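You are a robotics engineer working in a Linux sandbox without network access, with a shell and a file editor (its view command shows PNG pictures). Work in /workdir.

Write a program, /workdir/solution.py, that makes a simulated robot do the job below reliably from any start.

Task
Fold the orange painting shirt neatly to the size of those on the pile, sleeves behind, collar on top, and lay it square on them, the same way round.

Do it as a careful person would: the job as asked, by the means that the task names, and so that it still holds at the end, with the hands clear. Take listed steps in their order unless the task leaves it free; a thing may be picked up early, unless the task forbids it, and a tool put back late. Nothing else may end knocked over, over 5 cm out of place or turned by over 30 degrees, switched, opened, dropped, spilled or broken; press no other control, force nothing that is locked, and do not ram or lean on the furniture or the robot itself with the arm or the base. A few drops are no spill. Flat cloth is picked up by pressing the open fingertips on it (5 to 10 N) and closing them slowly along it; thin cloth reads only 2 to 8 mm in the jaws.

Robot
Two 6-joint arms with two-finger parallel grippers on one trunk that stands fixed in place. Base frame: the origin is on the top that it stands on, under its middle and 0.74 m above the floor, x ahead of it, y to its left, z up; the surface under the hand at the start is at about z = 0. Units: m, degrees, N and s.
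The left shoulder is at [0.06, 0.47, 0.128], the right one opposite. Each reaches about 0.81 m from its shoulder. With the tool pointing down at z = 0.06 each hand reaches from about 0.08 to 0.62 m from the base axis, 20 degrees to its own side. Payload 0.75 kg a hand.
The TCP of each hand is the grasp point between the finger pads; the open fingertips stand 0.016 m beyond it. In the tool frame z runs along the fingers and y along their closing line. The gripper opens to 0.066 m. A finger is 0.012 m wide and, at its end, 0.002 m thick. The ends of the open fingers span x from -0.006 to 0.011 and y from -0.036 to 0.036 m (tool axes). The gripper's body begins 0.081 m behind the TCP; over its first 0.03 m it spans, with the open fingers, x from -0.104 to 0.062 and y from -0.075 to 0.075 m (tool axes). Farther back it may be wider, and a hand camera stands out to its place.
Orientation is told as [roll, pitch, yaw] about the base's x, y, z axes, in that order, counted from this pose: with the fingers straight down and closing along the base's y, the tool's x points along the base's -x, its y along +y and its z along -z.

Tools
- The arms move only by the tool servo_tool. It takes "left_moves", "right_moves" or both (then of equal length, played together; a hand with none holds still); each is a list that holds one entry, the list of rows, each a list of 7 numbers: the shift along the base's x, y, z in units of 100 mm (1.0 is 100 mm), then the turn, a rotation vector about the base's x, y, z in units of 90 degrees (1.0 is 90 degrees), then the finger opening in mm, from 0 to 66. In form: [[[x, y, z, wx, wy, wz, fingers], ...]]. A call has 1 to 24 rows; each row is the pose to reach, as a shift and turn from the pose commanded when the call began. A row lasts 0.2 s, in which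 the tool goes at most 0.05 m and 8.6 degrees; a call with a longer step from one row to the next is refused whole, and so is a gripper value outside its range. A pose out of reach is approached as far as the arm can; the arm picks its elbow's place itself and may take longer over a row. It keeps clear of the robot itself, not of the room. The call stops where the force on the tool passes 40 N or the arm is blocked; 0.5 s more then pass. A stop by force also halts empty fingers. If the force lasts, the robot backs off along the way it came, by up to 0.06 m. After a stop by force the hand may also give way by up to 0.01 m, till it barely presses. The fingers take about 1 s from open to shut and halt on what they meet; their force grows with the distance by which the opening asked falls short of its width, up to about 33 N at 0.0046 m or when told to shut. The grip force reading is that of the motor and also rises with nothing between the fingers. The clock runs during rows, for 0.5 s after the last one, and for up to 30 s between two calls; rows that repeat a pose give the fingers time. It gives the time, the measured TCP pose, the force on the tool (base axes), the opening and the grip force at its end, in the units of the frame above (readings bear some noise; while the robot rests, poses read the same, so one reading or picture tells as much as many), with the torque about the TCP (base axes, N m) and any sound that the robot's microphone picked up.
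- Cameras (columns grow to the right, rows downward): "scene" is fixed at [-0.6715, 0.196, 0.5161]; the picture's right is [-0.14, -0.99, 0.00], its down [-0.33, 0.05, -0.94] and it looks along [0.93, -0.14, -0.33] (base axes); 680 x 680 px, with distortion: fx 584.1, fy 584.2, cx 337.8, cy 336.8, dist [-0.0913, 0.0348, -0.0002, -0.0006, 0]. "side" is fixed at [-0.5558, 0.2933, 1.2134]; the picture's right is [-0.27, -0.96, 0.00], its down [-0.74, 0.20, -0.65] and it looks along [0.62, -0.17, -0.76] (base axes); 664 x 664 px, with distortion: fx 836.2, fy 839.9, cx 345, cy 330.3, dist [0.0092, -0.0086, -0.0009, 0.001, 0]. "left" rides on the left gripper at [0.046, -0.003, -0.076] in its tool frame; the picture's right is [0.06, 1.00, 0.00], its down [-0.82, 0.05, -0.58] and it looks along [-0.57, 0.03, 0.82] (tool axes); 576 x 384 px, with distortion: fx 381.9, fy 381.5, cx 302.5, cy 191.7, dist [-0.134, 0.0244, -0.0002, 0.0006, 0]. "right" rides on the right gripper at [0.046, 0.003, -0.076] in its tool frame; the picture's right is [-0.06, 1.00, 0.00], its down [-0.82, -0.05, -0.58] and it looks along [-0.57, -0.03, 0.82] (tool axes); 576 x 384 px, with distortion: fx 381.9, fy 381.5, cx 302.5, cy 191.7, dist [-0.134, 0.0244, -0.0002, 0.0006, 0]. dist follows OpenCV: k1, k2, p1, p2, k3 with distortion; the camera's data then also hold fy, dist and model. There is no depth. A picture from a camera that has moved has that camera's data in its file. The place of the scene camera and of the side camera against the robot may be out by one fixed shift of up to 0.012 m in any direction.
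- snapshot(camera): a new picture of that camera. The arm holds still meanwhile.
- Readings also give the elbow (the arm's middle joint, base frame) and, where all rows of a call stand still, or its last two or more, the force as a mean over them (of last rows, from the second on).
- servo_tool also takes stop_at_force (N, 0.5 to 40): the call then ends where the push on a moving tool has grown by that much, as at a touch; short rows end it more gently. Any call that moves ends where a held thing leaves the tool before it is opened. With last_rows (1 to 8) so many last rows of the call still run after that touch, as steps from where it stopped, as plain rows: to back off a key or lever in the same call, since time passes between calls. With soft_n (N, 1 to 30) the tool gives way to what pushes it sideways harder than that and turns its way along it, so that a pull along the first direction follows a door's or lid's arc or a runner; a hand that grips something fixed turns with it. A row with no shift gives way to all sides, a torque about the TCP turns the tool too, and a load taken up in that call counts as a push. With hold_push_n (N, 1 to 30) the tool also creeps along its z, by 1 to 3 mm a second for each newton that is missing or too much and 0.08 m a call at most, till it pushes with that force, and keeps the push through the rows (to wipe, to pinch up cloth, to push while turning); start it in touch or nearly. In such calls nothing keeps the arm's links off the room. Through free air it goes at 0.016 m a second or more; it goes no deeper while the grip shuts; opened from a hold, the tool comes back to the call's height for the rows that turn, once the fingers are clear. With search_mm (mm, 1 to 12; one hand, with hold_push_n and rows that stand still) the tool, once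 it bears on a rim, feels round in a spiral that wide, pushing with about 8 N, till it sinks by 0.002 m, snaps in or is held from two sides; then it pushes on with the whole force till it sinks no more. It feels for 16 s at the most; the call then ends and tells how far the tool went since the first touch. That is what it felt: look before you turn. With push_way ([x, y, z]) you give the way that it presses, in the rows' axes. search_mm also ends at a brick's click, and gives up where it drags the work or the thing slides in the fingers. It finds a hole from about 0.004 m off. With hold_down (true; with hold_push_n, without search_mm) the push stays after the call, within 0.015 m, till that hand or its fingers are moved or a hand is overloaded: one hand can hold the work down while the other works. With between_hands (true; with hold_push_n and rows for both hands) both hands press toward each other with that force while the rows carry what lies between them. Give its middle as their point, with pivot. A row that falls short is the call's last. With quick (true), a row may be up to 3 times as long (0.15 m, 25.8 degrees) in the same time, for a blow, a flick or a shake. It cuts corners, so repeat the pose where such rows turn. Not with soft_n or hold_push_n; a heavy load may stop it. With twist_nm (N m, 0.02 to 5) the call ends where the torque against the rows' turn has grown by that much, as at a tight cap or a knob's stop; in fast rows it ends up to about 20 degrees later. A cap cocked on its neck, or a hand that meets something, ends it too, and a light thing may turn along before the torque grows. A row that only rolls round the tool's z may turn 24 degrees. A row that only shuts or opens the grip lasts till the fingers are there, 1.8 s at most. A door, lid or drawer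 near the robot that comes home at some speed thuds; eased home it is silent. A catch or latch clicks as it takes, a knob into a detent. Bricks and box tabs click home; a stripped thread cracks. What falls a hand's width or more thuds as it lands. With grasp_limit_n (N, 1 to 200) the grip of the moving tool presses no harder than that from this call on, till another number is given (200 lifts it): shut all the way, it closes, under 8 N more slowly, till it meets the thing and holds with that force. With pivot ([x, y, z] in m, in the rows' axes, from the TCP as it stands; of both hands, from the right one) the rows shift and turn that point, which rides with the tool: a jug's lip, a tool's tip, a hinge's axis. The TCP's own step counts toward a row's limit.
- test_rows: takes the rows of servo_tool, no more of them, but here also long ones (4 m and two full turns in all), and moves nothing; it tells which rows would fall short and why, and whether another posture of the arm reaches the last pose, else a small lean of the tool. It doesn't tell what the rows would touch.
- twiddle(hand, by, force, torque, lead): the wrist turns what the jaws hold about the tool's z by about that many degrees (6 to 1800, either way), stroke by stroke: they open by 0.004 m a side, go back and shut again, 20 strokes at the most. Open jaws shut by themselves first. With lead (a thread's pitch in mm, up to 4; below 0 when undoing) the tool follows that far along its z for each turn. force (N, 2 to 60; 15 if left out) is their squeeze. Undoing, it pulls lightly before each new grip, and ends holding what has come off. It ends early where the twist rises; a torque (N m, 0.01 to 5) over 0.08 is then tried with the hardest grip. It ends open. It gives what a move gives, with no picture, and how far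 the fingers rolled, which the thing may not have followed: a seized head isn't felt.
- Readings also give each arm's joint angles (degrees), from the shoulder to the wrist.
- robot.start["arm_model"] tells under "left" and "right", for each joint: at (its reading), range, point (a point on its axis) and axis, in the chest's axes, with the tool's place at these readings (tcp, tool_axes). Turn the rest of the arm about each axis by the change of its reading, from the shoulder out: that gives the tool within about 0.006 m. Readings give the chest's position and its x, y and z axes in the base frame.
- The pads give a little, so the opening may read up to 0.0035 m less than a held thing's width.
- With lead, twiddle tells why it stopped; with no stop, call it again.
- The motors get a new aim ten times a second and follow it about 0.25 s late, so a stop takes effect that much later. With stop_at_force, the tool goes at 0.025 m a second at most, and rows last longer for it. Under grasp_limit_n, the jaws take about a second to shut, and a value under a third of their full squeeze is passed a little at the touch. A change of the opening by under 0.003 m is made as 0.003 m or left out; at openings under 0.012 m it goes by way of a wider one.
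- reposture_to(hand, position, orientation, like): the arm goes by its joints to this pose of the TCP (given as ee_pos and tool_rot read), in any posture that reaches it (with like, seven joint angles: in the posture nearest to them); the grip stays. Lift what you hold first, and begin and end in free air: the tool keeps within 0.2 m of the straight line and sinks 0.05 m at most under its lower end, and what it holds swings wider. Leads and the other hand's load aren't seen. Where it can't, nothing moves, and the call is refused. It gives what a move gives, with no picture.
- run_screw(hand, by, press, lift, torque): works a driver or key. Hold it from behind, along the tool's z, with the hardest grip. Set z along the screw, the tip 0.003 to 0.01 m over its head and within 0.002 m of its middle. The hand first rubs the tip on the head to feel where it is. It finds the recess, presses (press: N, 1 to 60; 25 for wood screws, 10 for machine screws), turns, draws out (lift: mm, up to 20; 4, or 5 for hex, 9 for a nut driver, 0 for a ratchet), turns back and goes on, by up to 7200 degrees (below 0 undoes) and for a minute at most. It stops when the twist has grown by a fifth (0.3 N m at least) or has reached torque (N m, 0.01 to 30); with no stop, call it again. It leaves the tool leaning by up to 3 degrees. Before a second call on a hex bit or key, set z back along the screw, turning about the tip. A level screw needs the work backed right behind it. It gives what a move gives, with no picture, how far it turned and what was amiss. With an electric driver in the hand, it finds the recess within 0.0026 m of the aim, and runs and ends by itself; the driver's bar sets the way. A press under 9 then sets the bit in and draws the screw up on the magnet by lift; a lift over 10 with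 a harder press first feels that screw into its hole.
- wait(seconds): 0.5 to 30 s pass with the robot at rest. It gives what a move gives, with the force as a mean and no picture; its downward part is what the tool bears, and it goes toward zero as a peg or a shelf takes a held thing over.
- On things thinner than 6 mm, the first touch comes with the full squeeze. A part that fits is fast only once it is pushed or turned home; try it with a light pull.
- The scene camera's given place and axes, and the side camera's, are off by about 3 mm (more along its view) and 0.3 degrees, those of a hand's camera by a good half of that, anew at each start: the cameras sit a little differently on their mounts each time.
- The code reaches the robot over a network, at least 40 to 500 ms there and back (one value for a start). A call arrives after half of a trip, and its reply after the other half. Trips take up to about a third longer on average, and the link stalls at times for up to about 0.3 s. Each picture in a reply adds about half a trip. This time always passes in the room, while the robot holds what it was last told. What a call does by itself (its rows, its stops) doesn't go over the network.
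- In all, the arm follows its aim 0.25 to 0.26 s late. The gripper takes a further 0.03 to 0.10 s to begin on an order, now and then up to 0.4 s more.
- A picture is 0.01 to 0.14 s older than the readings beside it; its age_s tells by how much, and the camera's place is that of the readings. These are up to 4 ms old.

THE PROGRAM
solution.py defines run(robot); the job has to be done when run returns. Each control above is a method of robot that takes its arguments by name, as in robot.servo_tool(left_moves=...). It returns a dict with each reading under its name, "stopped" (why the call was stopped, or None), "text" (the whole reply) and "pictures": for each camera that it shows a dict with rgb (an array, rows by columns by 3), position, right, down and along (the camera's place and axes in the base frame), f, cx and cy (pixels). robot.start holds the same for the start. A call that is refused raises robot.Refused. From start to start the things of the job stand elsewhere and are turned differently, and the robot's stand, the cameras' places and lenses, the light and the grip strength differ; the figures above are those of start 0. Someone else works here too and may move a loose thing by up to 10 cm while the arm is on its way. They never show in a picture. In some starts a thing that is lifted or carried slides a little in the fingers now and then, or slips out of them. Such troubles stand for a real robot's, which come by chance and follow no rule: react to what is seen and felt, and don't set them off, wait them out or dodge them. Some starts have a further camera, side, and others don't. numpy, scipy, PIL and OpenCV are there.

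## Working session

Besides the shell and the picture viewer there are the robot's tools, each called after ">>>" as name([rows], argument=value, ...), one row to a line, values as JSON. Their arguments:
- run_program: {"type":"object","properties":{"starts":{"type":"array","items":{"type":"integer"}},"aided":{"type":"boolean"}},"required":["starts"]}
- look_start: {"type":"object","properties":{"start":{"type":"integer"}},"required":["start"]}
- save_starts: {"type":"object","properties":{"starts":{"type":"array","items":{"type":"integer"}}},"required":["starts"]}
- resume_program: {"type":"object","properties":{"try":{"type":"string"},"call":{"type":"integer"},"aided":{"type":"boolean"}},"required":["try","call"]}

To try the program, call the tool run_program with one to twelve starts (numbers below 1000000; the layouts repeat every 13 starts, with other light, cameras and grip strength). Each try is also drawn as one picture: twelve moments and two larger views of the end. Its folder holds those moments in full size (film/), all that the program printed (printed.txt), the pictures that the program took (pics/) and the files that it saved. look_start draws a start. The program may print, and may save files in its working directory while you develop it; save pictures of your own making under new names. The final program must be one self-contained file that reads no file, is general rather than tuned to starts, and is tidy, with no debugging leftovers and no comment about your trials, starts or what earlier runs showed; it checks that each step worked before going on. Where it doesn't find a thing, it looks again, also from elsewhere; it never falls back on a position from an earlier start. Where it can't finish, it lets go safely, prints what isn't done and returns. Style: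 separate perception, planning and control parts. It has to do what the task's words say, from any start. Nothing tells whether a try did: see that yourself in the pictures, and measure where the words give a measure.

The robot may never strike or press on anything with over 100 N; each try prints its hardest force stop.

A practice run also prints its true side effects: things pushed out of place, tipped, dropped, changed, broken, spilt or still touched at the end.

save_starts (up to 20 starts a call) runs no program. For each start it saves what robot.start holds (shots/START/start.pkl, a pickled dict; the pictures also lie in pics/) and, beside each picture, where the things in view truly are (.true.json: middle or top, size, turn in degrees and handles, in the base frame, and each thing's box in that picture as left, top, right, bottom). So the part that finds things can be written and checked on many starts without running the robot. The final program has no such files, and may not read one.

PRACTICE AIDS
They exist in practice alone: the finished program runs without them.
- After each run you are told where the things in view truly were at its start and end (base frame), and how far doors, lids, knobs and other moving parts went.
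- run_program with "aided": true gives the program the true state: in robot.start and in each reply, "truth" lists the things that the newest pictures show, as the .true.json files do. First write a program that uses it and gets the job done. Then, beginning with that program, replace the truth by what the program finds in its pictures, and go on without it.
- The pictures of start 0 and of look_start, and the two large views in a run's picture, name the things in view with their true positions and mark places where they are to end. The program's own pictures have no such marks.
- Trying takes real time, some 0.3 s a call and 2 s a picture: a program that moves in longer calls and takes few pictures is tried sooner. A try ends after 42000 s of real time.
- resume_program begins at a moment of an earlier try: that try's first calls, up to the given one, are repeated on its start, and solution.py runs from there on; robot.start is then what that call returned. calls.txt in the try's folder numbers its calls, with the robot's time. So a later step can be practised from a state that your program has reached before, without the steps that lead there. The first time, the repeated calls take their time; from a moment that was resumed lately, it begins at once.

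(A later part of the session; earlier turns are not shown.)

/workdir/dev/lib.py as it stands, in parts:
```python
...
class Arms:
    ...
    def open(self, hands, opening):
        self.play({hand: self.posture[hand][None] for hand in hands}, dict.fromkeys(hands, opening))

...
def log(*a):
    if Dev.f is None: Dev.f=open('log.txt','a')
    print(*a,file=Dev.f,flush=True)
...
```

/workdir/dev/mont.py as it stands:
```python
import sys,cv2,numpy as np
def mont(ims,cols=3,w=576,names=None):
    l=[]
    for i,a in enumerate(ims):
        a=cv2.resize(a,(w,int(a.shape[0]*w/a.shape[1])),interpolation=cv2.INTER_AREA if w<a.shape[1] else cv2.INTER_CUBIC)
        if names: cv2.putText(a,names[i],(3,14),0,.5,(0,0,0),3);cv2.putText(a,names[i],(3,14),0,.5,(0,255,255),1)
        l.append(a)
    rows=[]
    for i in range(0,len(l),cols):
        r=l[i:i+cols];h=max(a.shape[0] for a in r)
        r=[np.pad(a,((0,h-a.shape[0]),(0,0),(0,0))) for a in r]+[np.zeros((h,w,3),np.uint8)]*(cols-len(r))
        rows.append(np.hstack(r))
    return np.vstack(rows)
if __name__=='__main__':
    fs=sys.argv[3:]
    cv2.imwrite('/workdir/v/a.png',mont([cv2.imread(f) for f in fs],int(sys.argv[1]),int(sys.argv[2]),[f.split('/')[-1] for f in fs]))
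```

View /workdir/v/a.png

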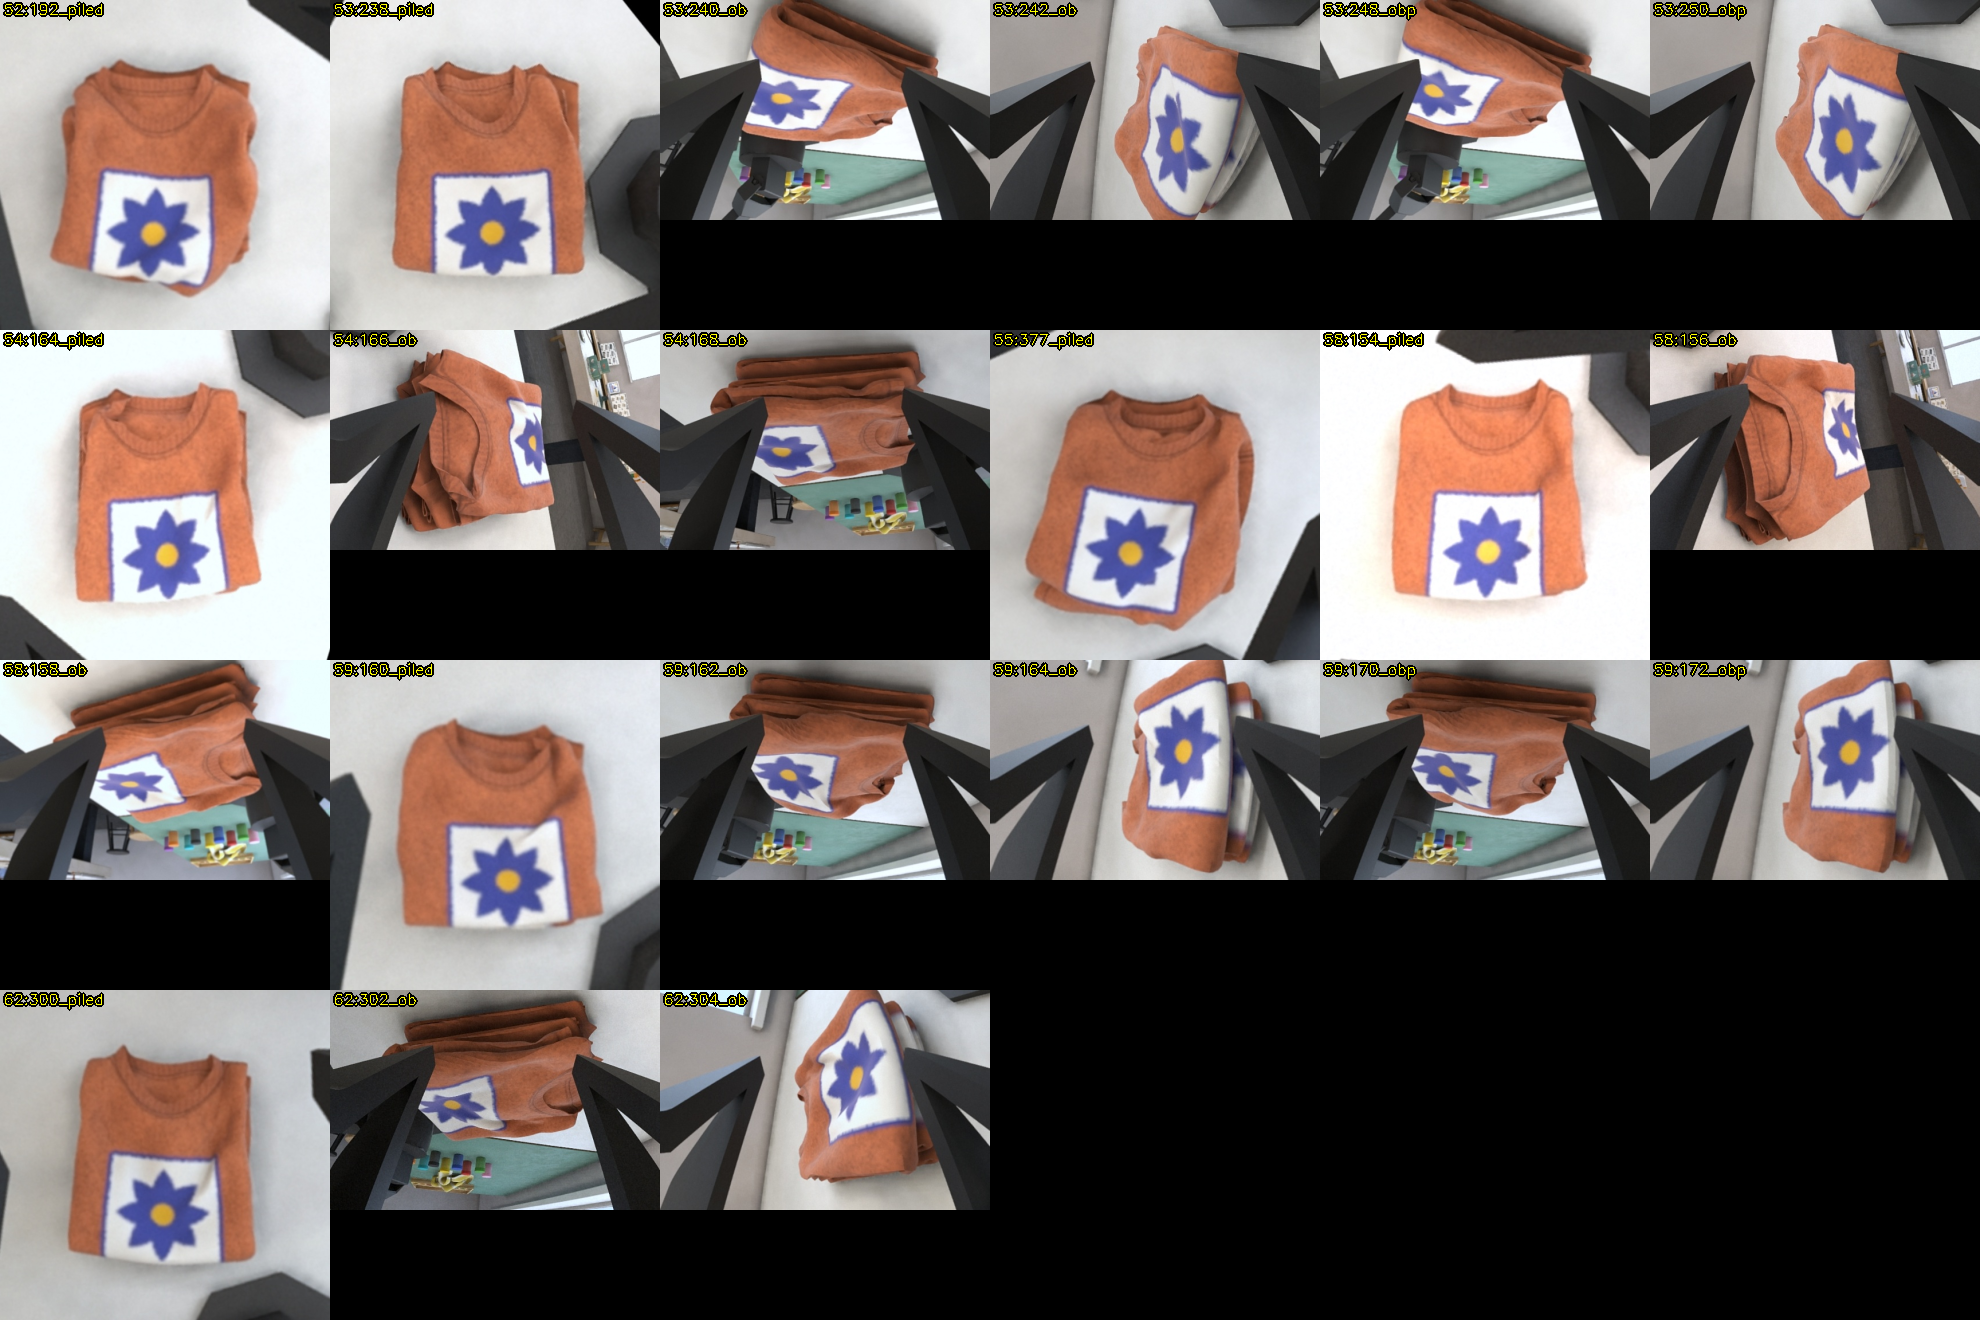

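```bash
cd /workdir/runs; for k in 52 55 61 63; do echo == $k; grep -B7 "^LETGO.*fell short" 021_start$k/log.txt | cut -c1-420 | head -18; done
```

```text
== 52
MOVE spreading 4.89 47 from [[0.2, 0.197, 0.0], [0.495, 0.046, 0.0]] to [[-0.002, 0.282, 0.012], [0.155, -0.006, 0.012]]
#293 t=700.1 r=8833 l n=11q tip [0.194 0.185 0.075] err [ 1.  -0.9  0.2] q [ 67  -4 122  -4  58  42] F [0.0, -1.3, 1.4] w 39.0 0.0  
#293 t=700.1 r=8833 r n=11q tip [0.494 0.034 0.075] err [-2.8  4.   4. ] q [ 62  61  28 -46  75  75] F [-3.0, -6.1, -0.1] w 38.9 0.1  
#296 t=703.2 r=8840 l n=2 tip [0.194 0.185 0.004] err [-0.1  0.2  0.9] q [ 67   4 129  -5  44  43] F [1.2, -0.9, 1.9] w 39.0 0.0  
#296 t=703.2 r=8840 r n=2 tip [0.494 0.034 0.004] err [ 1.8 -0.4  5.6] q [ 61  67  27 -40  73  75] F [-4.1, -6.3, 1.3] w 38.9 0.0  
#297 t=706.6 PINCH l [0.1973 0.1896 0.0032] aim [0.1973 0.1896 0.0032] F [0.6, -4.9, 6.5] w 13.7 0.0 
#297 t=706.6 PINCH r [0.4976 0.0434 0.0025] aim [0.4976 0.0434 0.0025] F [-2.5, -4.8, 7.8] w 14.6 0.1 
LETGO <run_path>.Trouble: a move was cut short (it fell short)
--
MOVE spreading 4.87 47 from [[0.212, 0.218, 0.0], [0.511, 0.047, 0.0]] to [[0.004, 0.283, 0.012], [0.154, -0.006, 0.012]]
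#308 t=727.1 r=8970 l n=10q tip [0.205 0.206 0.075] err [-2.1  6.7 -3.5] q [ 63  -7 125  -3  58  35] F [1.7, 0.0, 1.6] w 38.6 0.0  
#308 t=727.1 r=8970 r n=10q tip [0.509 0.035 0.075] err [ -5.5  -0.9 -16.2] q [ 62  62  30 -54  72  79] F [-3.6, -6.9, -0.3] w 39.0 0.0  
#311 t=730.6 r=8976 l n=4 tip [0.205 0.206 0.004] err [-0.1  0.2  0.6] q [ 63   2 132  -4  42  36] F [1.5, -1.4, 1.2] w 38.6 0.1  
#311 t=730.6 r=8976 r n=4 tip [0.51  0.036 0.004] err [1.  1.  6.4] q [ 58  65  30 -37  67  69] F [-4.0, -7.7, -0.2] w 39.0 0.0  
#312 t=733.8 PINCH l [0.2109 0.2147 0.0031] aim [0.2109 0.2147 0.0031] F [1.3, -4.5, 7.9] w 3.6 7.6 
#312 t=733.8 PINCH r [0.5131 0.0484 0.0031] aim [0.5131 0.0484 0.0031] F [-4.2, -5.5, 6.4] w 3.2 8.7 
LETGO <run_path>.Trouble: a move was cut short (it fell short)
== 55
MOVE spreading 4.5 46 from [[0.226, 0.228, 0.0], [0.475, 0.039, 0.0]] to [[0.0, 0.246, 0.012], [0.097, -0.064, 0.012]]
#78 t=147.4 r=1232 l n=9q tip [0.218 0.217 0.075] err [-1.7  4.5  0.5] q [ 59  -8 126  -2  57  23] F [1.2, -3.3, 0.0] w 38.9 0.0  
#78 t=147.4 r=1232 r n=9q tip [0.465 0.034 0.075] err [-2.5 -2.   6.9] q [ 38  60  28  43  81 -78] F [-5.8, -5.4, -0.6] w 38.9 0.1  
#81 t=150.0 r=1241 l n=2 tip [0.218 0.217 0.004] err [ 0.2 -0.   1.6] q [ 59   1 133  -3  42  24] F [1.1, -0.5, 1.4] w 38.9 0.2  
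#81 t=150.0 r=1241 r n=2 tip [0.465 0.034 0.004] err [0.6 2.5 6.9] q [ 40  64  31  39  76 -81] F [-7.5, -4.9, 0.6] w 38.9 0.1  
#82 t=153.5 PINCH l [0.2254 0.2222 0.0008] aim [0.2254 0.2222 0.0008] F [-1.6, -2.5, 10.3] w 3.3 6.5 
#82 t=153.5 PINCH r [ 0.4734  0.0412 -0.0003] aim [ 0.4734  0.0412 -0.0003] F [-5.9, -7.4, 8.4] w 3.0 8.4 
LETGO <run_path>.Trouble: a move was cut short (it fell short)
--
MOVE spreading 3.51 46 from [[0.226, 0.228, 0.0], [0.477, 0.045, 0.0]] to [[0.0, 0.246, 0.012], [0.102, -0.064, 0.012]]
#93 t=173.4 r=1503 l n=10q tip [0.218 0.218 0.075] err [-1.5  8.9  0.6] q [ 59  -8 126  -2  57  24] F [0.4, -1.0, 1.7] w 38.9 0.1  
#93 t=173.4 r=1503 r n=10q tip [0.476 0.034 0.075] err [ -3.8   0.9 -11.5] q [  62   61   25  -36   80 -111] F [-4.5, -7.1, -0.5] w 38.9 0.0  
#96 t=176.1 r=1513 l n=2 tip [0.218 0.218 0.004] err [ 0.  -0.4  1.4] q [ 59   1 133  -3  42  25] F [-0.2, -0.8, 0.8] w 38.9 0.1  
#96 t=176.1 r=1513 r n=2 tip [0.476 0.034 0.004] err [-0.1  1.1 10.3] q [  60   65   28  -32   75 -108] F [-0.9, -1.5, 1.1] w 38.9 0.0  
#97 t=179.6 PINCH l [0.2267 0.2244 0.001 ] aim [0.2267 0.2244 0.001 ] F [-0.2, -2.7, 7.7] w 3.3 5.2 
#97 t=179.6 PINCH r [0.4795 0.0461 0.0005] aim [0.4795 0.0461 0.0005] F [1.0, 3.1, 11.0] w 3.3 6.4 
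LETGO <run_path>.Trouble: a move was cut short (it fell short)
--
== 61
MOVE spreading 3.74 46 from [[0.213, 0.249, 0.0], [0.477, 0.046, 0.0]] to [[-0.002, 0.226, 0.012], [0.1, -0.084, 0.012]]
#325 t=716.5 r=7853 l n=10q tip [0.205 0.238 0.075] err [-1.5  3.3  0.7] q [ 59 -12 131  -2  57  23] F [1.7, -2.2, 0.4] w 38.8 0.1  
#325 t=716.5 r=7853 r n=10q tip [0.476 0.035 0.075] err [ 0.6  4.1 -5.1] q [  63   60   29  -41   78 -106] F [-3.2, -8.0, -0.1] w 38.8 0.1  
#328 t=719.4 r=7866 l n=2 tip [0.205 0.238 0.004] err [-0.4  1.  -0.5] q [ 59  -3 138  -3  41  24] F [0.0, 0.1, 1.3] w 38.8 0.1  
#328 t=719.4 r=7866 r n=2 tip [0.476 0.035 0.004] err [ 1.4 -0.   5.1] q [  61   66   26  -33   77 -106] F [-0.9, -0.6, 1.3] w 38.8 0.1  
#329 t=722.9 PINCH l [0.2126 0.2457 0.0025] aim [0.2126 0.2457 0.0025] F [0.8, -3.3, 9.7] w 3.6 4.1 
#329 t=722.9 PINCH r [0.4795 0.0446 0.0021] aim [0.4795 0.0446 0.0021] F [1.4, 3.5, 10.0] w 2.8 10.4 
LETGO <run_path>.Trouble: a move was cut short (it fell short)
--
MOVE spreading 3.74 46 from [[0.214, 0.244, 0.0], [0.48, 0.047, 0.0]] to [[0.001, 0.226, 0.012], [0.098, -0.084, 0.012]]
#340 t=742.9 r=8140 l n=10q tip [0.207 0.233 0.075] err [-3.8  9.3 -4.7] q [ 60 -11 130  -2  57  24] F [2.0, -2.2, 0.0] w 38.8 0.1  
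#340 t=742.9 r=8140 r n=10q tip [0.479 0.036 0.075] err [ -4.5   0.4 -14.9] q [  63   59   29  -41   77 -106] F [-3.6, -7.9, -0.3] w 38.8 0.0  
#343 t=745.6 r=8149 l n=2 tip [0.207 0.233 0.004] err [0.1 1.  1.5] q [ 60  -2 137  -3  41  25] F [-0.4, -0.5, 1.9] w 38.8 0.0  
#343 t=745.6 r=8149 r n=2 tip [0.479 0.036 0.004] err [ 3.4 -0.4  3.5] q [  61   66   25  -33   76 -108] F [-3.1, -6.3, 0.7] w 38.8 0.1  
#344 t=748.9 PINCH l [0.2109 0.2369 0.0023] aim [0.2109 0.2369 0.0023] F [0.8, -3.2, 8.1] w 14.0 0.1 
#344 t=748.9 PINCH r [0.4831 0.0441 0.0021] aim [0.4831 0.0441 0.0021] F [-1.5, 0.9, 5.9] w 14.0 0.0 
LETGO <run_path>.Trouble: a move was cut short (it fell short)
--
== 63
LIE side misfit 6.4 lack 43 [0.2122 0.0519] 267 strain [-0.022 -0.004  0.003] folds 1 print 0
halfwidths [array([0.097, 0.08 ])]
MOVE side_fold 1.89 15 from [[0.005, -0.279, 0.0], [0.086, 0.037, 0.0]] to [[0.187, -0.292, 0.018], [0.156, 0.032, 0.014]]
#114 t=244.2 r=2686 l n=11q tip [0.073 0.038 0.075] err [-2.6 -0.   2.5] q [ 87   4 115   5  36 -11] F [0.3, -0.8, 1.1] w 39.1 0.0  
#114 t=244.2 r=2686 r n=11q tip [-0.008 -0.278  0.075] err [1.5 1.1 0.4] q [106 -16 134   4  71  18] F [-1.2, 2.4, 0.9] w 38.4 0.1  
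#117 t=246.9 r=2701 r n=2 tip [-0.009 -0.28   0.005] err [0. 0. 0.] q [106  -6 141   4  54  17] F [0.3, 0.8, 2.1] w 38.4 0.1  ["left hand out of reach, approached as far as the arm can: row 2 (row 2: the arm would meet the robot's body; short by 0.021 m and 0.0 degrees)"]
#117 t=246.9 r=2701 l n=2 tip [0.071 0.037 0.026] err [0. 0. 0.] q [ 87  10 119   7  26 -13] F [-0.4, -0.2, 1.1] w 39.1 0.0  ["left hand out of reach, approached as far as the arm can: row 2 (row 2: the arm would meet the robot's body; short by 0.021 m and 0.0 degrees)"]
LETGO <run_path>.Trouble: a move was cut short (it fell short)
--
#122 t=254.8 r=2844 r n=11q tip [ 0.181 -0.124  0.454] err [-0.2 -1.8 -2. ] q [ 66  -7  55   8  98 166] F [-0.6, -1.9, -3.8] w 65.4 0.1  
#123 view right [[0.076, 0.054, 0.018], [0.265, 0.045, 0.013], [0.148, -0.262, 0.015], [0.013, -0.292, 0.014]] [0.186, -0.369, 0.002] 0.71 0.03 C [[0.311, 0.046, 0.011], [0.069, 0.062, 0.002], [-0.012, -0.286, 0.008], [0.236, -0.385, 0.002]]
MOVE side_fold 2.0 15 from [[0.005, -0.277, 0.0], [0.085, 0.039, 0.0]] to [[0.188, -0.29, 0.018], [0.158, 0.034, 0.014]]
#124 t=258.4 r=2856 l n=11q tip [0.072 0.04  0.075] err [ 0.7  6.8 -5.7] q [ 87   4 116   5  36 -10] F [0.3, -0.4, 1.1] w 39.1 0.1  
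#124 t=258.4 r=2856 r n=11q tip [-0.008 -0.276  0.075] err [ 3.5 -3.4 -4.1] q [106 -15 134   4  71  18] F [0.4, 2.6, 0.2] w 38.4 0.0  
#127 t=261.2 r=2870 r n=2 tip [-0.009 -0.277  0.004] err [0. 0. 0.] q [106  -5 141   4  54  17] F [-0.2, 1.9, 5.1] w 38.8 0.4  ["left hand out of reach, approached as far as the arm can: row 2 (row 2: the arm would meet the robot's body; short by 0.019 m and 0.0 degrees)"]
#127 t=261.2 r=2870 l n=2 tip [0.07  0.039 0.024] err [0. 0. 0.] q [ 87  10 120   8  26 -13] F [0.4, -0.8, 1.3] w 39.1 0.1  ["left hand out of reach, approached as far as the arm can: row 2 (row 2: the arm would meet the robot's body; short by 0.019 m and 0.0 degrees)"]
LETGO <run_path>.Trouble: a move was cut short (it fell short)
--
```

```bash
cd /workdir/runs; for k in 52 55 61; do echo == $k; grep -A2 "^LETGO.*fell short" 021_start$k/log.txt | cut -c1-320 | head -4; done; sed -n '82,83p' 021_start55/calls.txt | cut -c1-700; sed -n '297p' 021_start52/calls.txt | cut -c1-900; cat ../dev/seq.py; cd ../dev; ./py seq.py 21 8 240 57 64
```

```text
== 52
LETGO <run_path>.Trouble: a move was cut short (it fell short)
#298 t=707.7 r=8892 r n=1 tip [0.498 0.043 0.002] err [ 2.2 -1.6 -0.6] q [ 61  70  22 -40  73  75] F [-0.9, -2.0, 7.0] w 30.2 0.0  
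#299 t=710.5 r=8921 r n=9 tip [0.498 0.043 0.13 ] err [ -2.9  -4.7 -31. ] q [ 53  43  47 -15  54  91] F [3.0, 4.7, -0.2] w 30.3 0.0  
--
== 55
LETGO <run_path>.Trouble: a move was cut short (it fell short)
#83 t=155.5 r=1368 r n=1 tip [ 0.473  0.041 -0.   ] err [ 5.  -1.4  0.4] q [ 39  70  21  39  78 -79] F [-2.1, -1.6, 4.9] w 29.2 0.0  
#84 t=158.0 r=1424 r n=9 tip [0.473 0.041 0.13 ] err [  1.1  -2.1 -23. ] q [ 47  44  44  13  63 -98] F [6.7, 6.5, -0.6] w 30.0 0.0  
--
== 61
LETGO <run_path>.Trouble: a move was cut short (it fell short)
#330 t=725.0 r=7995 r n=1 tip [0.479 0.045 0.002] err [ 0.2 -0.8  3.3] q [  61   70   20  -34   77 -107] F [-5.2, -7.6, 2.6] w 29.6 0.0  
#331 t=727.4 r=8057 r n=9 tip [0.479 0.045 0.13 ] err [ -5.1  -2.6 -25. ] q [ 53  43  46  -7  58 -94] F [4.8, 7.2, 0.0] w 29.6 0.1  
--
82 153.5 s servo_tool
83 155.5 s servo_tool
297 706.6 s servo_tool
import sys,glob,cv2,numpy as np
sys.path.insert(0,'/workdir/dev')
from mont import mont
run=int(sys.argv[1]); cols=int(sys.argv[2]); w=int(sys.argv[3]); out=[]
for k in sys.argv[4:]:
    fs=sorted(glob.glob(f'/workdir/runs/{run:03d}_start{k}/m*.jpg'))
    if fs: out.append(mont([cv2.imread(f) for f in fs],cols,w,[k+':'+f.split('/')[-1][1:-4] for f in fs]))
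cv2.imwrite('/workdir/v/a.png',np.vstack(out))
```

View /workdir/v/a.png

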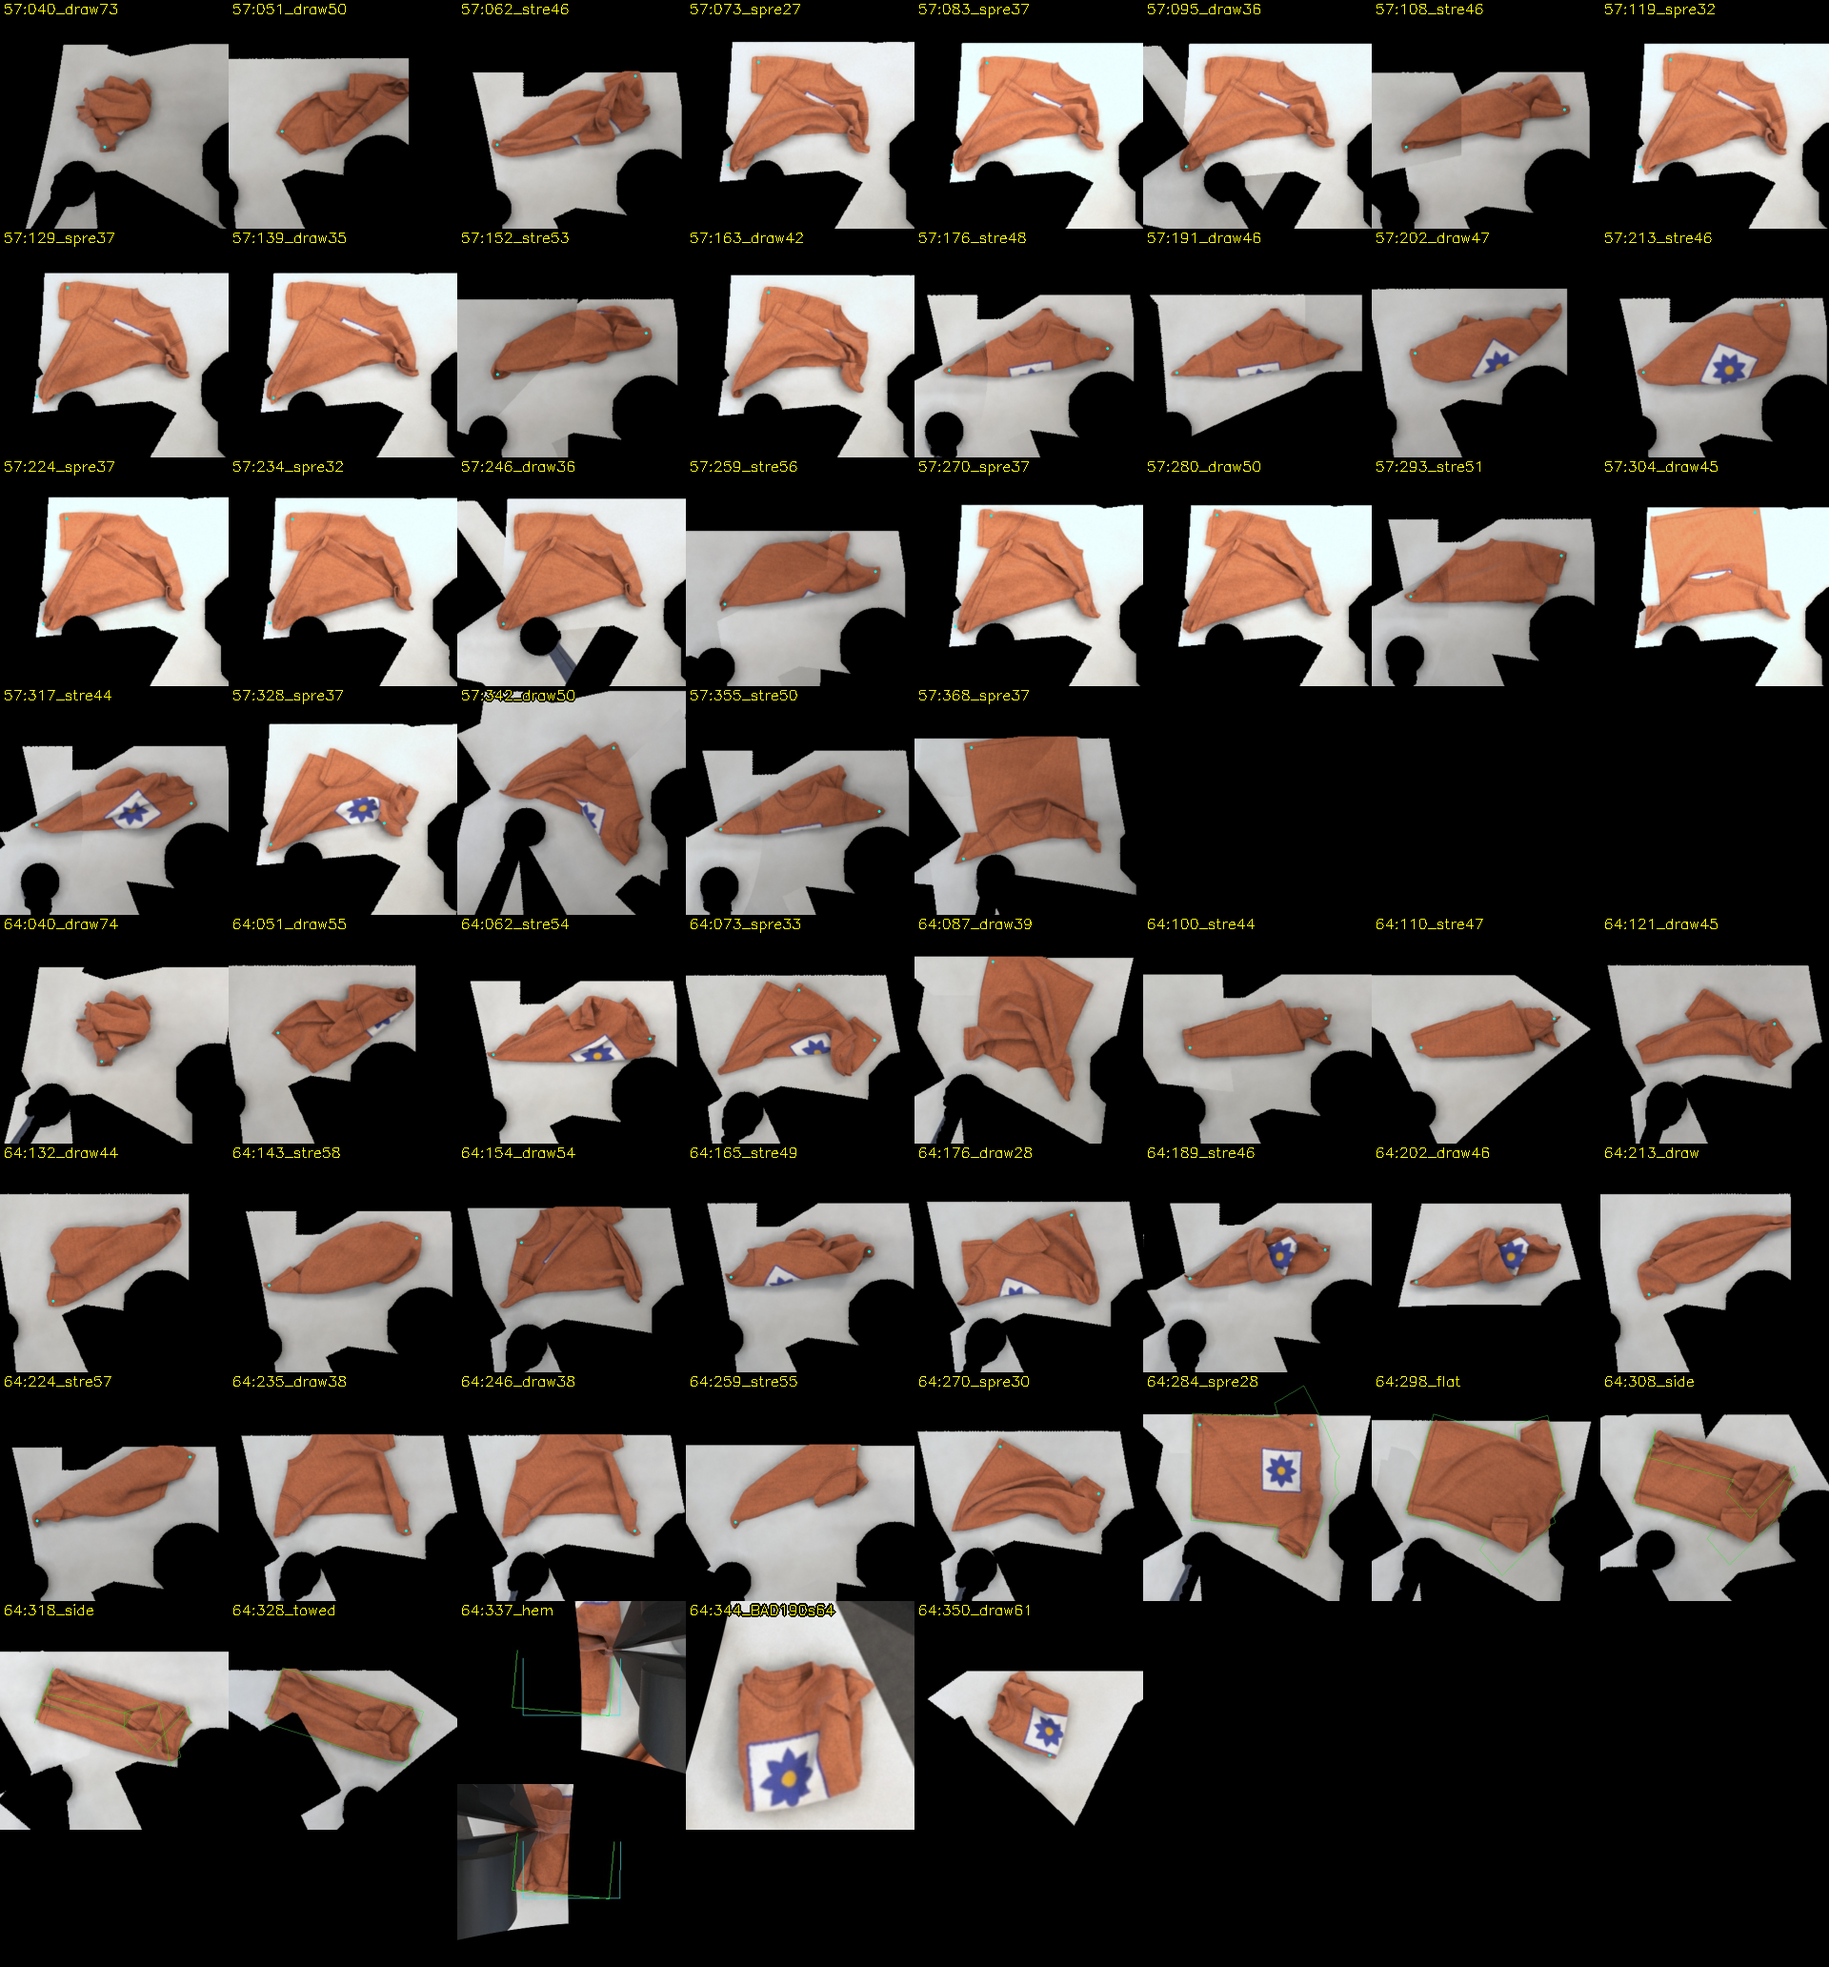

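```bash
cd /workdir/runs; for k in 53 55 56 57 61 64; do echo == $k; grep -B5 "^LETGO.*\(held thing\|slipped\)" 021_start$k/log.txt | grep -v "n=2 \|^--\|^LETGO" | sed 's/ err.*F \[/ F [/; s/\[.stopped.*//' | cut -c1-230; done; grep -c "LETGO.*held thing" 020_start*/log.txt 017_start*/log.txt | tr '\n' ' '
```

```text
== 53
#67 t=138.1 r=1120 r n=12q tip [ 0.201 -0.04   0.075] F [-1.3, -2.6, 0.3] w 39.1 0.0  
#71 t=145.1 PINCH l [0.3025 0.4227 0.0004] aim [0.3025 0.4227 0.0004] F [-1.0, 0.6, 5.6] w 13.0 0.5 stopped in row 11 (right hand): the held thing left the tool; the commanded pose is now the measured one
#71 t=145.1 PINCH r [ 0.2008 -0.0409 -0.0016] aim [ 0.2008 -0.0409 -0.0016] F [0.2, -0.4, 0.8] w 10.9 0.1 stopped in row 11 (right hand): the held thing left the tool; the commanded pose is now the measured one
== 55
#203 t=387.1 PINCH r [0.168  0.1239 0.0006] aim [0.1651 0.1186 0.004 ] F [-0.2, 9.0, 10.2] w 2.6 6.9 
#203 t=387.1 PINCH l [0.2853 0.1182 0.001 ] aim [0.2852 0.1179 0.004 ] F [-3.0, 4.6, 12.7] w 1.5 1.0 
#204 t=392.5 r=4352 r n=24 tip [0.168 0.008 0.128] F [1.0, 6.1, -0.2] w 2.6 7.0  
#204 t=392.5 r=4352 l n=24 tip [0.288 0.015 0.128] F [-2.1, 5.5, -1.3] w 0.0 25.6  
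#236 t=476.0 r=5625 r n=12q tip [ 0.199 -0.045  0.075] F [-0.6, -2.7, 0.7] w 38.9 0.1  
#240 t=482.3 PINCH l [0.2996 0.391  0.0023] aim [0.2996 0.391  0.0023] F [-0.6, 0.2, 5.3] w 14.1 0.1 stopped in row 11 (right hand): the held thing left the tool; the commanded pose is now the measured one
#240 t=482.3 PINCH r [ 0.201  -0.045  -0.0005] aim [ 0.201  -0.045  -0.0005] F [-0.5, 1.0, 1.5] w 14.1 0.1 stopped in row 11 (right hand): the held thing left the tool; the commanded pose is now the measured one
== 56
#365 t=792.7 r=9572 r n=11q tip [ 0.192 -0.04   0.075] F [-0.1, -3.7, 0.6] w 39.0 0.1  
#369 t=803.0 PINCH l [0.348  0.3211 0.0018] aim [0.348  0.3211 0.0018] F [0.2, 0.0, 5.0] w 18.7 3.6 stopped in row 10 (left hand): the held thing left the tool; the commanded pose is now the measured one
#369 t=803.0 PINCH r [ 0.1897 -0.0354  0.0058] aim [ 0.1897 -0.0354  0.0058] F [-0.4, -0.7, 4.6] w 20.0 0.1 stopped in row 10 (left hand): the held thing left the tool; the commanded pose is now the measured one
== 57
#177 t=408.8 r=4824 r n=12q tip [ 0.239 -0.472  0.075] F [1.7, -1.0, -1.9] w 38.6 0.0  
#181 t=415.1 PINCH r [ 0.2405 -0.4698  0.0009] aim [ 0.2405 -0.4698  0.0009] F [-2.8, -1.2, 3.9] w 14.6 0.0 stopped in row 11 (right hand): the held thing left the tool; the commanded pose is now the measured one
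#181 t=415.1 PINCH l [ 0.1701 -0.0167  0.0014] aim [ 0.1701 -0.0167  0.0014] F [-0.9, 2.6, -0.3] w 13.7 0.0 stopped in row 11 (right hand): the held thing left the tool; the commanded pose is now the measured one
== 61
#310 t=692.3 r=7654 r n=9q tip [0.462 0.043 0.075] F [-6.4, -5.0, 0.1] w 38.4 0.1  
#314 t=698.0 PINCH l [0.2097 0.2435 0.0024] aim [0.2097 0.2435 0.0024] F [-0.9, 1.0, 5.1] w 13.6 0.1 stopped in row 12 (right hand): the held thing left the tool; the commanded pose is now the measured one
#314 t=698.0 PINCH r [0.4728 0.0489 0.0246] aim [0.4728 0.0489 0.0246] F [-4.0, -1.7, 0.2] w 14.0 0.1 stopped in row 12 (right hand): the held thing left the tool; the commanded pose is now the measured one
STATE opened misfit 32.6 lack 101 share 0.69 print 0 flanks [(42, 24), (43, 13), (52, 450)]
MOVE drawing_out 3.78 44 from [[0.578, 0.495, 0.004]] to [[0.2, -0.04, 0.02]]
#385 t=821.1 r=8707 l n=11q tip [0.578 0.495 0.079] F [1.0, 0.2, 1.2] w 36.0 0.0  
#388 t=826.1 PINCH l [0.5781 0.4957 0.0026] aim [0.5781 0.4957 0.0026] F [-6.1, 0.6, 6.7] w 18.0 0.1 stopped in row 10 (left hand): the held thing left the tool; the commanded pose is now the measured one
#411 t=872.7 r=9001 r n=12q tip [ 0.18  -0.043  0.075] F [-0.3, -3.9, -0.2] w 39.2 0.0  
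#415 t=879.1 PINCH l [0.2569 0.3966 0.0025] aim [0.2569 0.3966 0.0025] F [0.1, 0.3, 6.0] w 13.6 0.1 stopped in row 11 (right hand): the held thing left the tool; the commanded pose is now the measured one
#415 t=879.1 PINCH r [ 0.1794 -0.0438  0.0014] aim [ 0.1794 -0.0438  0.0014] F [0.2, -0.8, -0.7] w 14.0 0.0 stopped in row 11 (right hand): the held thing left the tool; the commanded pose is now the measured one
== 64
#190 t=492.6 r=6580 r n=12q tip [ 0.256 -0.398  0.075] F [1.7, 1.5, 1.2] w 38.9 0.1  
#194 t=499.2 PINCH r [ 0.2586 -0.3995  0.0012] aim [ 0.2586 -0.3995  0.0012] F [2.2, 1.1, 5.0] w 13.7 0.2 stopped in row 11 (left hand): the held thing left the tool; the commanded pose is now the measured one
#194 t=499.2 PINCH l [ 0.1728 -0.0082  0.001 ] aim [ 0.1728 -0.0082  0.001 ] F [1.5, -0.5, 0.7] w 10.7 0.9 stopped in row 11 (left hand): the held thing left the tool; the commanded pose is now the measured one
STATE opened misfit 31.9 lack 127 share 0.52 print 0 flanks [(38, 25), (46, 343), (49, 214)]
MOVE drawing_out 1.0 46 from [[0.117, -0.301, 0.004]] to [[0.18, -0.02, 0.02]]
#236 t=610.3 r=7897 r n=9q tip [ 0.117 -0.301  0.079] F [1.1, 2.1, -0.8] w 35.9 0.0  
#239 t=615.7 PINCH r [ 0.1165 -0.3014 -0.0016] aim [ 0.1165 -0.3014 -0.0016] F [0.3, 0.3, 0.1] w 12.9 0.1 stopped in row 11 (right hand): the held thing left the tool; the commanded pose is now the measured one
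020_start39/log.txt:0 020_start40/log.txt:1 020_start41/log.txt:1 020_start42/log.txt:0 020_start43/log.txt:0 020_start44/log.txt:0 020_start45/log.txt:0 020_start46/log.txt:0 020_start48/log.txt:0 020_start49/log.txt:0 020_start50/log.txt:0 020_start51/log.txt:0 017_start26/log.txt:0 017_start27/log.txt:0 017_start28/log.txt:0 017_start29/log.txt:0 017_start30/log.txt:0 017_start31/log.txt:0 017_start32/log.txt:0 017_start33/log.txt:0 017_start35/log.txt:0 017_start36/log.txt:0 017_start37/log.txt:0 017_start38/log.txt:0 
```

```bash
cd /workdir/runs; for k in 53 54 55 56 57 61 63 64; do echo == $k; grep -B9 "^held False" 021_start$k/log.txt | grep "PINCH\|^MOVE" | sed 's/ aim \[[^]]*\]//; s/ to \[\[.*//' | cut -c1-130; done | awk '/^MOVE/{printf "\n%s %s%s%s%s%s%s",$2,$6,$7,$9,$10,$12,$13;next}/^==/{printf "\n%s",$0;next}{printf " | %s %s z%s Fz%s w%s f%s",$1,$4,$(NF-7),$(NF-3),$(NF-1),$NF}'
```

```text
== 53
spreading [[0.213,-0.083,[0.524,-0.164, | #146 l z-0.0044] Fz8.1] w0.0 f24.1 | #146 r z-0.0029] Fz7.6] w0.0 f25.6
== 54
half_fold [[0.245,-0.131,[0.127,-0.11, | #136 r z] Fz9.1] w0.0 f0.0 | #136 l z0.0041] Fz6.9] w3.2 f7.8
== 55
half_fold [[0.163,0.105,[0.283,0.108, | #187 r z0.0007] Fz7.5] w0.7 f0.1 | #187 l z0.0005] Fz10.2] w0.7 f0.0
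half_fold [[0.161,0.111,[0.281,0.114, | #195 r z0.0009] Fz9.1] w0.0 f25.5 | #195 l z-0.0003] Fz12.3] w3.7 f6.2
== 56
spreading [[0.471,0.299,[0.373,-0.005, | #96 l z0.0047] Fz7.5] w0.0 f25.7 | #96 r z0.0022] Fz7.0] w3.0 f8.6
side_fold [[0.462,0.271,[0.369,-0.035, | #122 l z0.0045] Fz7.4] w0.0 f26.6 | #122 r z0.0019] Fz7.8] w3.0 f8.3
side_fold [[-0.016,0.255,[0.111,-0.038, | #144 l z0.0024] Fz4.7] w0.0 f23.1 | #144 r z0.0029] Fz7.8] w3.7 f12.2
== 57
spreading [[0.338,0.019,[0.043,0.107, | #78 r z0.0027] Fz8.5] w3.1 f10.2 | #78 l z0.0021] Fz9.0] w0.0 f25.0
spreading [[0.339,0.021,[0.046,0.122, | #88 r z0.0025] Fz8.7] w2.8 f5.1 | #88 l z0.0021] Fz9.0] w0.0 f26.0
spreading [[0.35,0.021,[0.041,0.109, | #124 r z0.0023] Fz7.3] w3.4 f9.0 | #124 l z0.0018] Fz10.7] w0.0 f26.0
spreading [[0.354,0.027,[0.041,0.115, | #134 r z0.0024] Fz8.5] w3.9 f11.3 | #134 l z0.0018] Fz13.0] w0.0 f24.2
spreading [[0.336,0.041,[0.032,0.107, | #229 r z0.0022] Fz7.1] w3.1 f6.9 | #229 l z] Fz7.5] w0.0 f25.2
spreading [[0.336,0.046,[0.036,0.111, | #239 r z0.0021] Fz8.6] w3.4 f9.5 | #239 l z] Fz11.5] w0.0 f25.5
spreading [[0.366,0.011,[0.046,0.114, | #275 r z0.0025] Fz8.2] w3.9 f7.1 | #275 l z0.0023] Fz9.0] w0.0 f25.1
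== 61
spreading [[0.002,0.229,[0.078,-0.086, | #110 l z0.0015] Fz6.6] w3.2 f21.8 | #110 r z0.0037] Fz9.3] w0.0 f18.0
half_fold [[0.165,0.125,[0.286,0.112, | #153 r z0.0024] Fz6.9] w4.4 f6.1 | #153 l z0.0025] Fz7.2] w0.0 f17.3
half_fold [[0.166,0.12,[0.286,0.113, | #161 r z0.0038] Fz9.1] w3.6 f4.4 | #161 l z0.0028] Fz12.3] w0.0 f1.6
half_fold [[0.166,0.124,[0.286,0.117, | #169 r z0.0035] Fz9.8] w3.6 f5.1 | #169 l z0.0026] Fz11.4] w0.0 f2.2
spreading [[0.009,0.236,[0.074,-0.083, | #236 l z0.0017] Fz7.5] w2.8 f2.9 | #236 r z0.0038] Fz4.9] w0.0 f17.1
== 63
spreading [[0.144,0.089,[0.432,0.039, | #365 r z] Fz2.7] w0.0 f24.7 | #365 l z] Fz9.1] w3.8 f7.6
== 64
stretching [[0.265,-0.403,[0.18,-0.01, | #105 r z-0.0005] Fz7.1] w0.0 f32.1 | #105 l z0.0029] Fz8.5] w5.2 f4.0
```

```bash
cd /workdir/dev; cat > pin2.py <<'EOF'
import sys,glob,re,collections
for run in map(int,sys.argv[1:]):
    D=collections.defaultdict(list)
    for f in sorted(glob.glob(f'/workdir/runs/{run:03d}_start*/log.txt')):
        k=re.search(r'start(\d+)',f)[1]; i=0
        for l in open(f):
            if l.startswith('MOVE'): name=l.split()[1][:4]; i=0
            elif ' PINCH ' in l:
                m=re.search(r' w ([\d.]+) ([\d.]+)',l)
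                if 'stopped' not in l and float(m[1])<13: D[name,i if name in('spre','side','carr') else 0].append((float(m[1]),float(m[2]),k))
                i+=1
    print(run)
    for key,v in sorted(D.items()):
        v.sort(); print(' ',key,len(v),'miss',sum(w<.8 for w,_,_ in v),' '.join(f'{w:.1f}' for w,_,_ in (v if len(v)<45 else v[::len(v)//25])))
EOF
./py pin2.py 17 20 21; ./py seq.py 21 9 215 56 61
```

```text
17
  ('carr', 0) 2 miss 0 6.1 6.3
  ('carr', 1) 2 miss 0 5.3 7.2
  ('clea', 0) 1 miss 0 5.4
  ('draw', 0) 84 miss 3 0.0 1.9 2.3 2.4 2.6 2.9 3.0 3.1 3.1 3.2 3.2 3.3 3.3 3.3 3.4 3.6 3.7 4.0 4.2 4.4 4.4 4.6 4.7 5.1 5.4 5.6 6.0 6.9
  ('half', 0) 14 miss 3 0.0 0.0 0.0 1.8 1.9 2.5 2.7 2.9 2.9 3.1 3.2 3.5 4.0 4.8
  ('side', 0) 19 miss 0 2.0 2.0 2.2 2.5 2.5 2.6 2.7 3.0 3.2 3.4 3.4 3.4 3.6 3.9 4.0 4.2 4.6 4.6 4.8
  ('side', 1) 19 miss 0 2.3 2.9 2.9 2.9 3.2 3.3 3.4 3.4 3.4 3.9 3.9 4.4 4.4 4.4 4.6 4.6 4.7 4.9 5.0
  ('spre', 0) 22 miss 0 2.0 2.2 2.3 2.4 2.5 2.5 2.5 2.6 2.8 2.9 3.1 3.2 3.3 3.8 3.8 3.8 4.0 4.0 4.2 4.4 5.0 5.1
  ('spre', 1) 22 miss 0 2.4 2.5 2.6 2.7 3.2 3.2 3.3 3.5 3.5 3.6 3.9 3.9 4.0 4.0 4.2 4.6 4.6 4.7 5.0 5.3 5.6 6.2
  ('stre', 0) 110 miss 0 1.8 1.9 2.1 2.2 2.3 2.5 2.5 2.6 2.9 2.9 3.0 3.0 3.1 3.2 3.3 3.3 3.5 3.6 3.7 3.9 4.0 4.2 4.3 4.3 4.4 4.7 5.1 5.5
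  ('towi', 0) 16 miss 0 1.8 2.4 2.5 2.6 2.7 2.8 2.9 3.2 3.2 3.5 3.5 4.0 4.0 4.8 5.0 5.3
20
  ('carr', 0) 6 miss 0 3.2 4.3 4.6 7.2 8.5 8.9
  ('carr', 1) 6 miss 0 5.5 6.8 7.4 7.5 7.8 9.2
  ('clea', 0) 1 miss 0 3.3
  ('draw', 0) 63 miss 0 1.8 2.0 2.2 2.4 2.6 2.6 2.7 3.0 3.1 3.2 3.3 3.3 3.4 3.4 3.6 3.8 4.0 4.2 4.2 4.3 4.3 4.4 4.5 4.6 4.9 5.7 5.8 6.3 6.3 7.0 7.4 8.1
  ('half', 0) 26 miss 7 0.0 0.0 0.0 0.0 0.0 0.0 0.0 1.5 1.6 1.8 1.9 1.9 2.0 2.1 2.1 2.2 2.2 2.2 2.4 2.6 2.7 3.5 3.7 4.2 4.4 5.1
  ('refo', 0) 4 miss 1 0.0 3.0 3.4 3.6
  ('side', 0) 19 miss 0 2.2 2.3 2.6 2.9 2.9 3.0 3.2 3.4 3.4 3.6 3.7 3.9 3.9 3.9 4.1 4.4 4.9 4.9 5.6
  ('side', 1) 19 miss 0 2.4 2.6 2.6 2.7 3.0 3.3 3.7 3.8 3.9 4.0 4.2 4.2 4.3 4.4 4.4 4.6 4.7 4.8 5.1
  ('spre', 0) 62 miss 0 2.0 2.2 2.2 2.3 2.4 2.5 2.5 2.5 2.6 2.7 2.7 2.7 2.7 2.8 2.9 2.9 3.0 3.1 3.1 3.1 3.2 3.7 3.7 3.9 4.1 4.3 4.3 4.4 4.8 4.8 5.0
  ('spre', 1) 62 miss 0 1.9 2.2 2.2 2.5 2.6 2.7 2.9 3.0 3.0 3.1 3.1 3.1 3.2 3.3 3.3 3.4 3.6 3.6 3.8 4.0 4.1 4.1 4.3 4.3 4.5 4.5 4.6 4.7 4.7 4.8 5.1
  ('stre', 0) 62 miss 0 1.0 1.4 2.2 2.2 2.3 2.6 2.6 2.7 2.9 2.9 2.9 3.0 3.1 3.2 3.3 3.4 3.5 3.6 3.6 3.7 3.8 4.2 4.3 4.3 4.5 4.6 4.7 5.0 5.1 5.2 5.4
  ('towi', 0) 16 miss 0 2.1 2.2 2.6 3.0 3.0 3.0 3.2 3.3 3.4 3.7 3.9 4.5 4.7 4.7 5.0 6.1
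21
  ('carr', 0) 7 miss 0 5.9 6.1 6.1 6.4 6.5 7.3 7.6
  ('carr', 1) 7 miss 0 3.6 4.3 4.4 6.0 6.1 6.7 6.8
  ('clea', 0) 2 miss 0 2.2 4.9
  ('draw', 0) 77 miss 0 2.1 2.6 3.0 3.0 3.0 3.2 3.3 3.4 3.4 3.6 3.6 3.7 3.7 3.7 3.8 3.9 4.0 4.0 4.1 4.2 4.2 4.2 4.4 4.8 5.0 5.0
  ('half', 0) 36 miss 7 0.0 0.0 0.0 0.0 0.0 0.7 0.7 1.5 2.2 2.4 2.6 2.9 3.0 3.0 3.0 3.2 3.2 3.2 3.3 3.4 3.4 3.5 3.5 3.5 3.6 3.6 3.7 3.7 3.7 3.8 3.8 4.3 4.3 4.4 4.4 4.8
  ('refo', 0) 2 miss 0 3.4 3.8
  ('side', 0) 29 miss 2 0.0 0.0 2.0 2.0 2.2 2.5 2.6 2.7 2.8 2.8 3.0 3.0 3.0 3.0 3.0 3.2 3.2 3.2 3.2 3.4 3.5 3.5 3.7 3.8 4.1 4.2 4.2 4.3 4.8
  ('side', 1) 29 miss 0 2.2 2.2 2.3 2.6 2.8 2.8 2.9 3.0 3.0 3.0 3.0 3.0 3.2 3.2 3.2 3.3 3.4 3.4 3.4 3.5 3.5 3.6 3.7 3.7 3.7 3.8 4.2 4.2 4.4
  ('spre', 0) 53 miss 3 0.0 0.0 2.0 2.6 2.8 2.9 3.0 3.1 3.2 3.2 3.2 3.2 3.3 3.3 3.4 3.5 3.6 3.6 3.6 3.7 3.7 3.7 3.7 3.9 4.1 4.2 7.0
  ('spre', 1) 53 miss 10 0.0 0.0 0.0 0.0 0.0 2.2 2.5 2.6 2.7 2.8 2.9 3.0 3.0 3.0 3.0 3.2 3.2 3.3 3.4 3.4 3.6 3.6 3.6 3.8 4.0 4.3 4.8
  ('stre', 0) 82 miss 1 0.0 2.2 2.3 2.5 2.7 3.0 3.2 3.2 3.3 3.4 3.6 3.6 3.6 3.7 3.7 3.8 4.0 4.1 4.2 4.2 4.2 4.3 4.4 4.5 4.7 5.0 5.2 5.7
  ('towi', 0) 26 miss 0 1.9 2.9 3.2 3.2 3.2 3.3 3.3 3.4 3.4 3.6 3.6 3.6 3.7 3.7 3.7 3.8 3.9 4.0 4.0 4.0 4.1 4.1 4.1 4.2 4.2 4.6
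```

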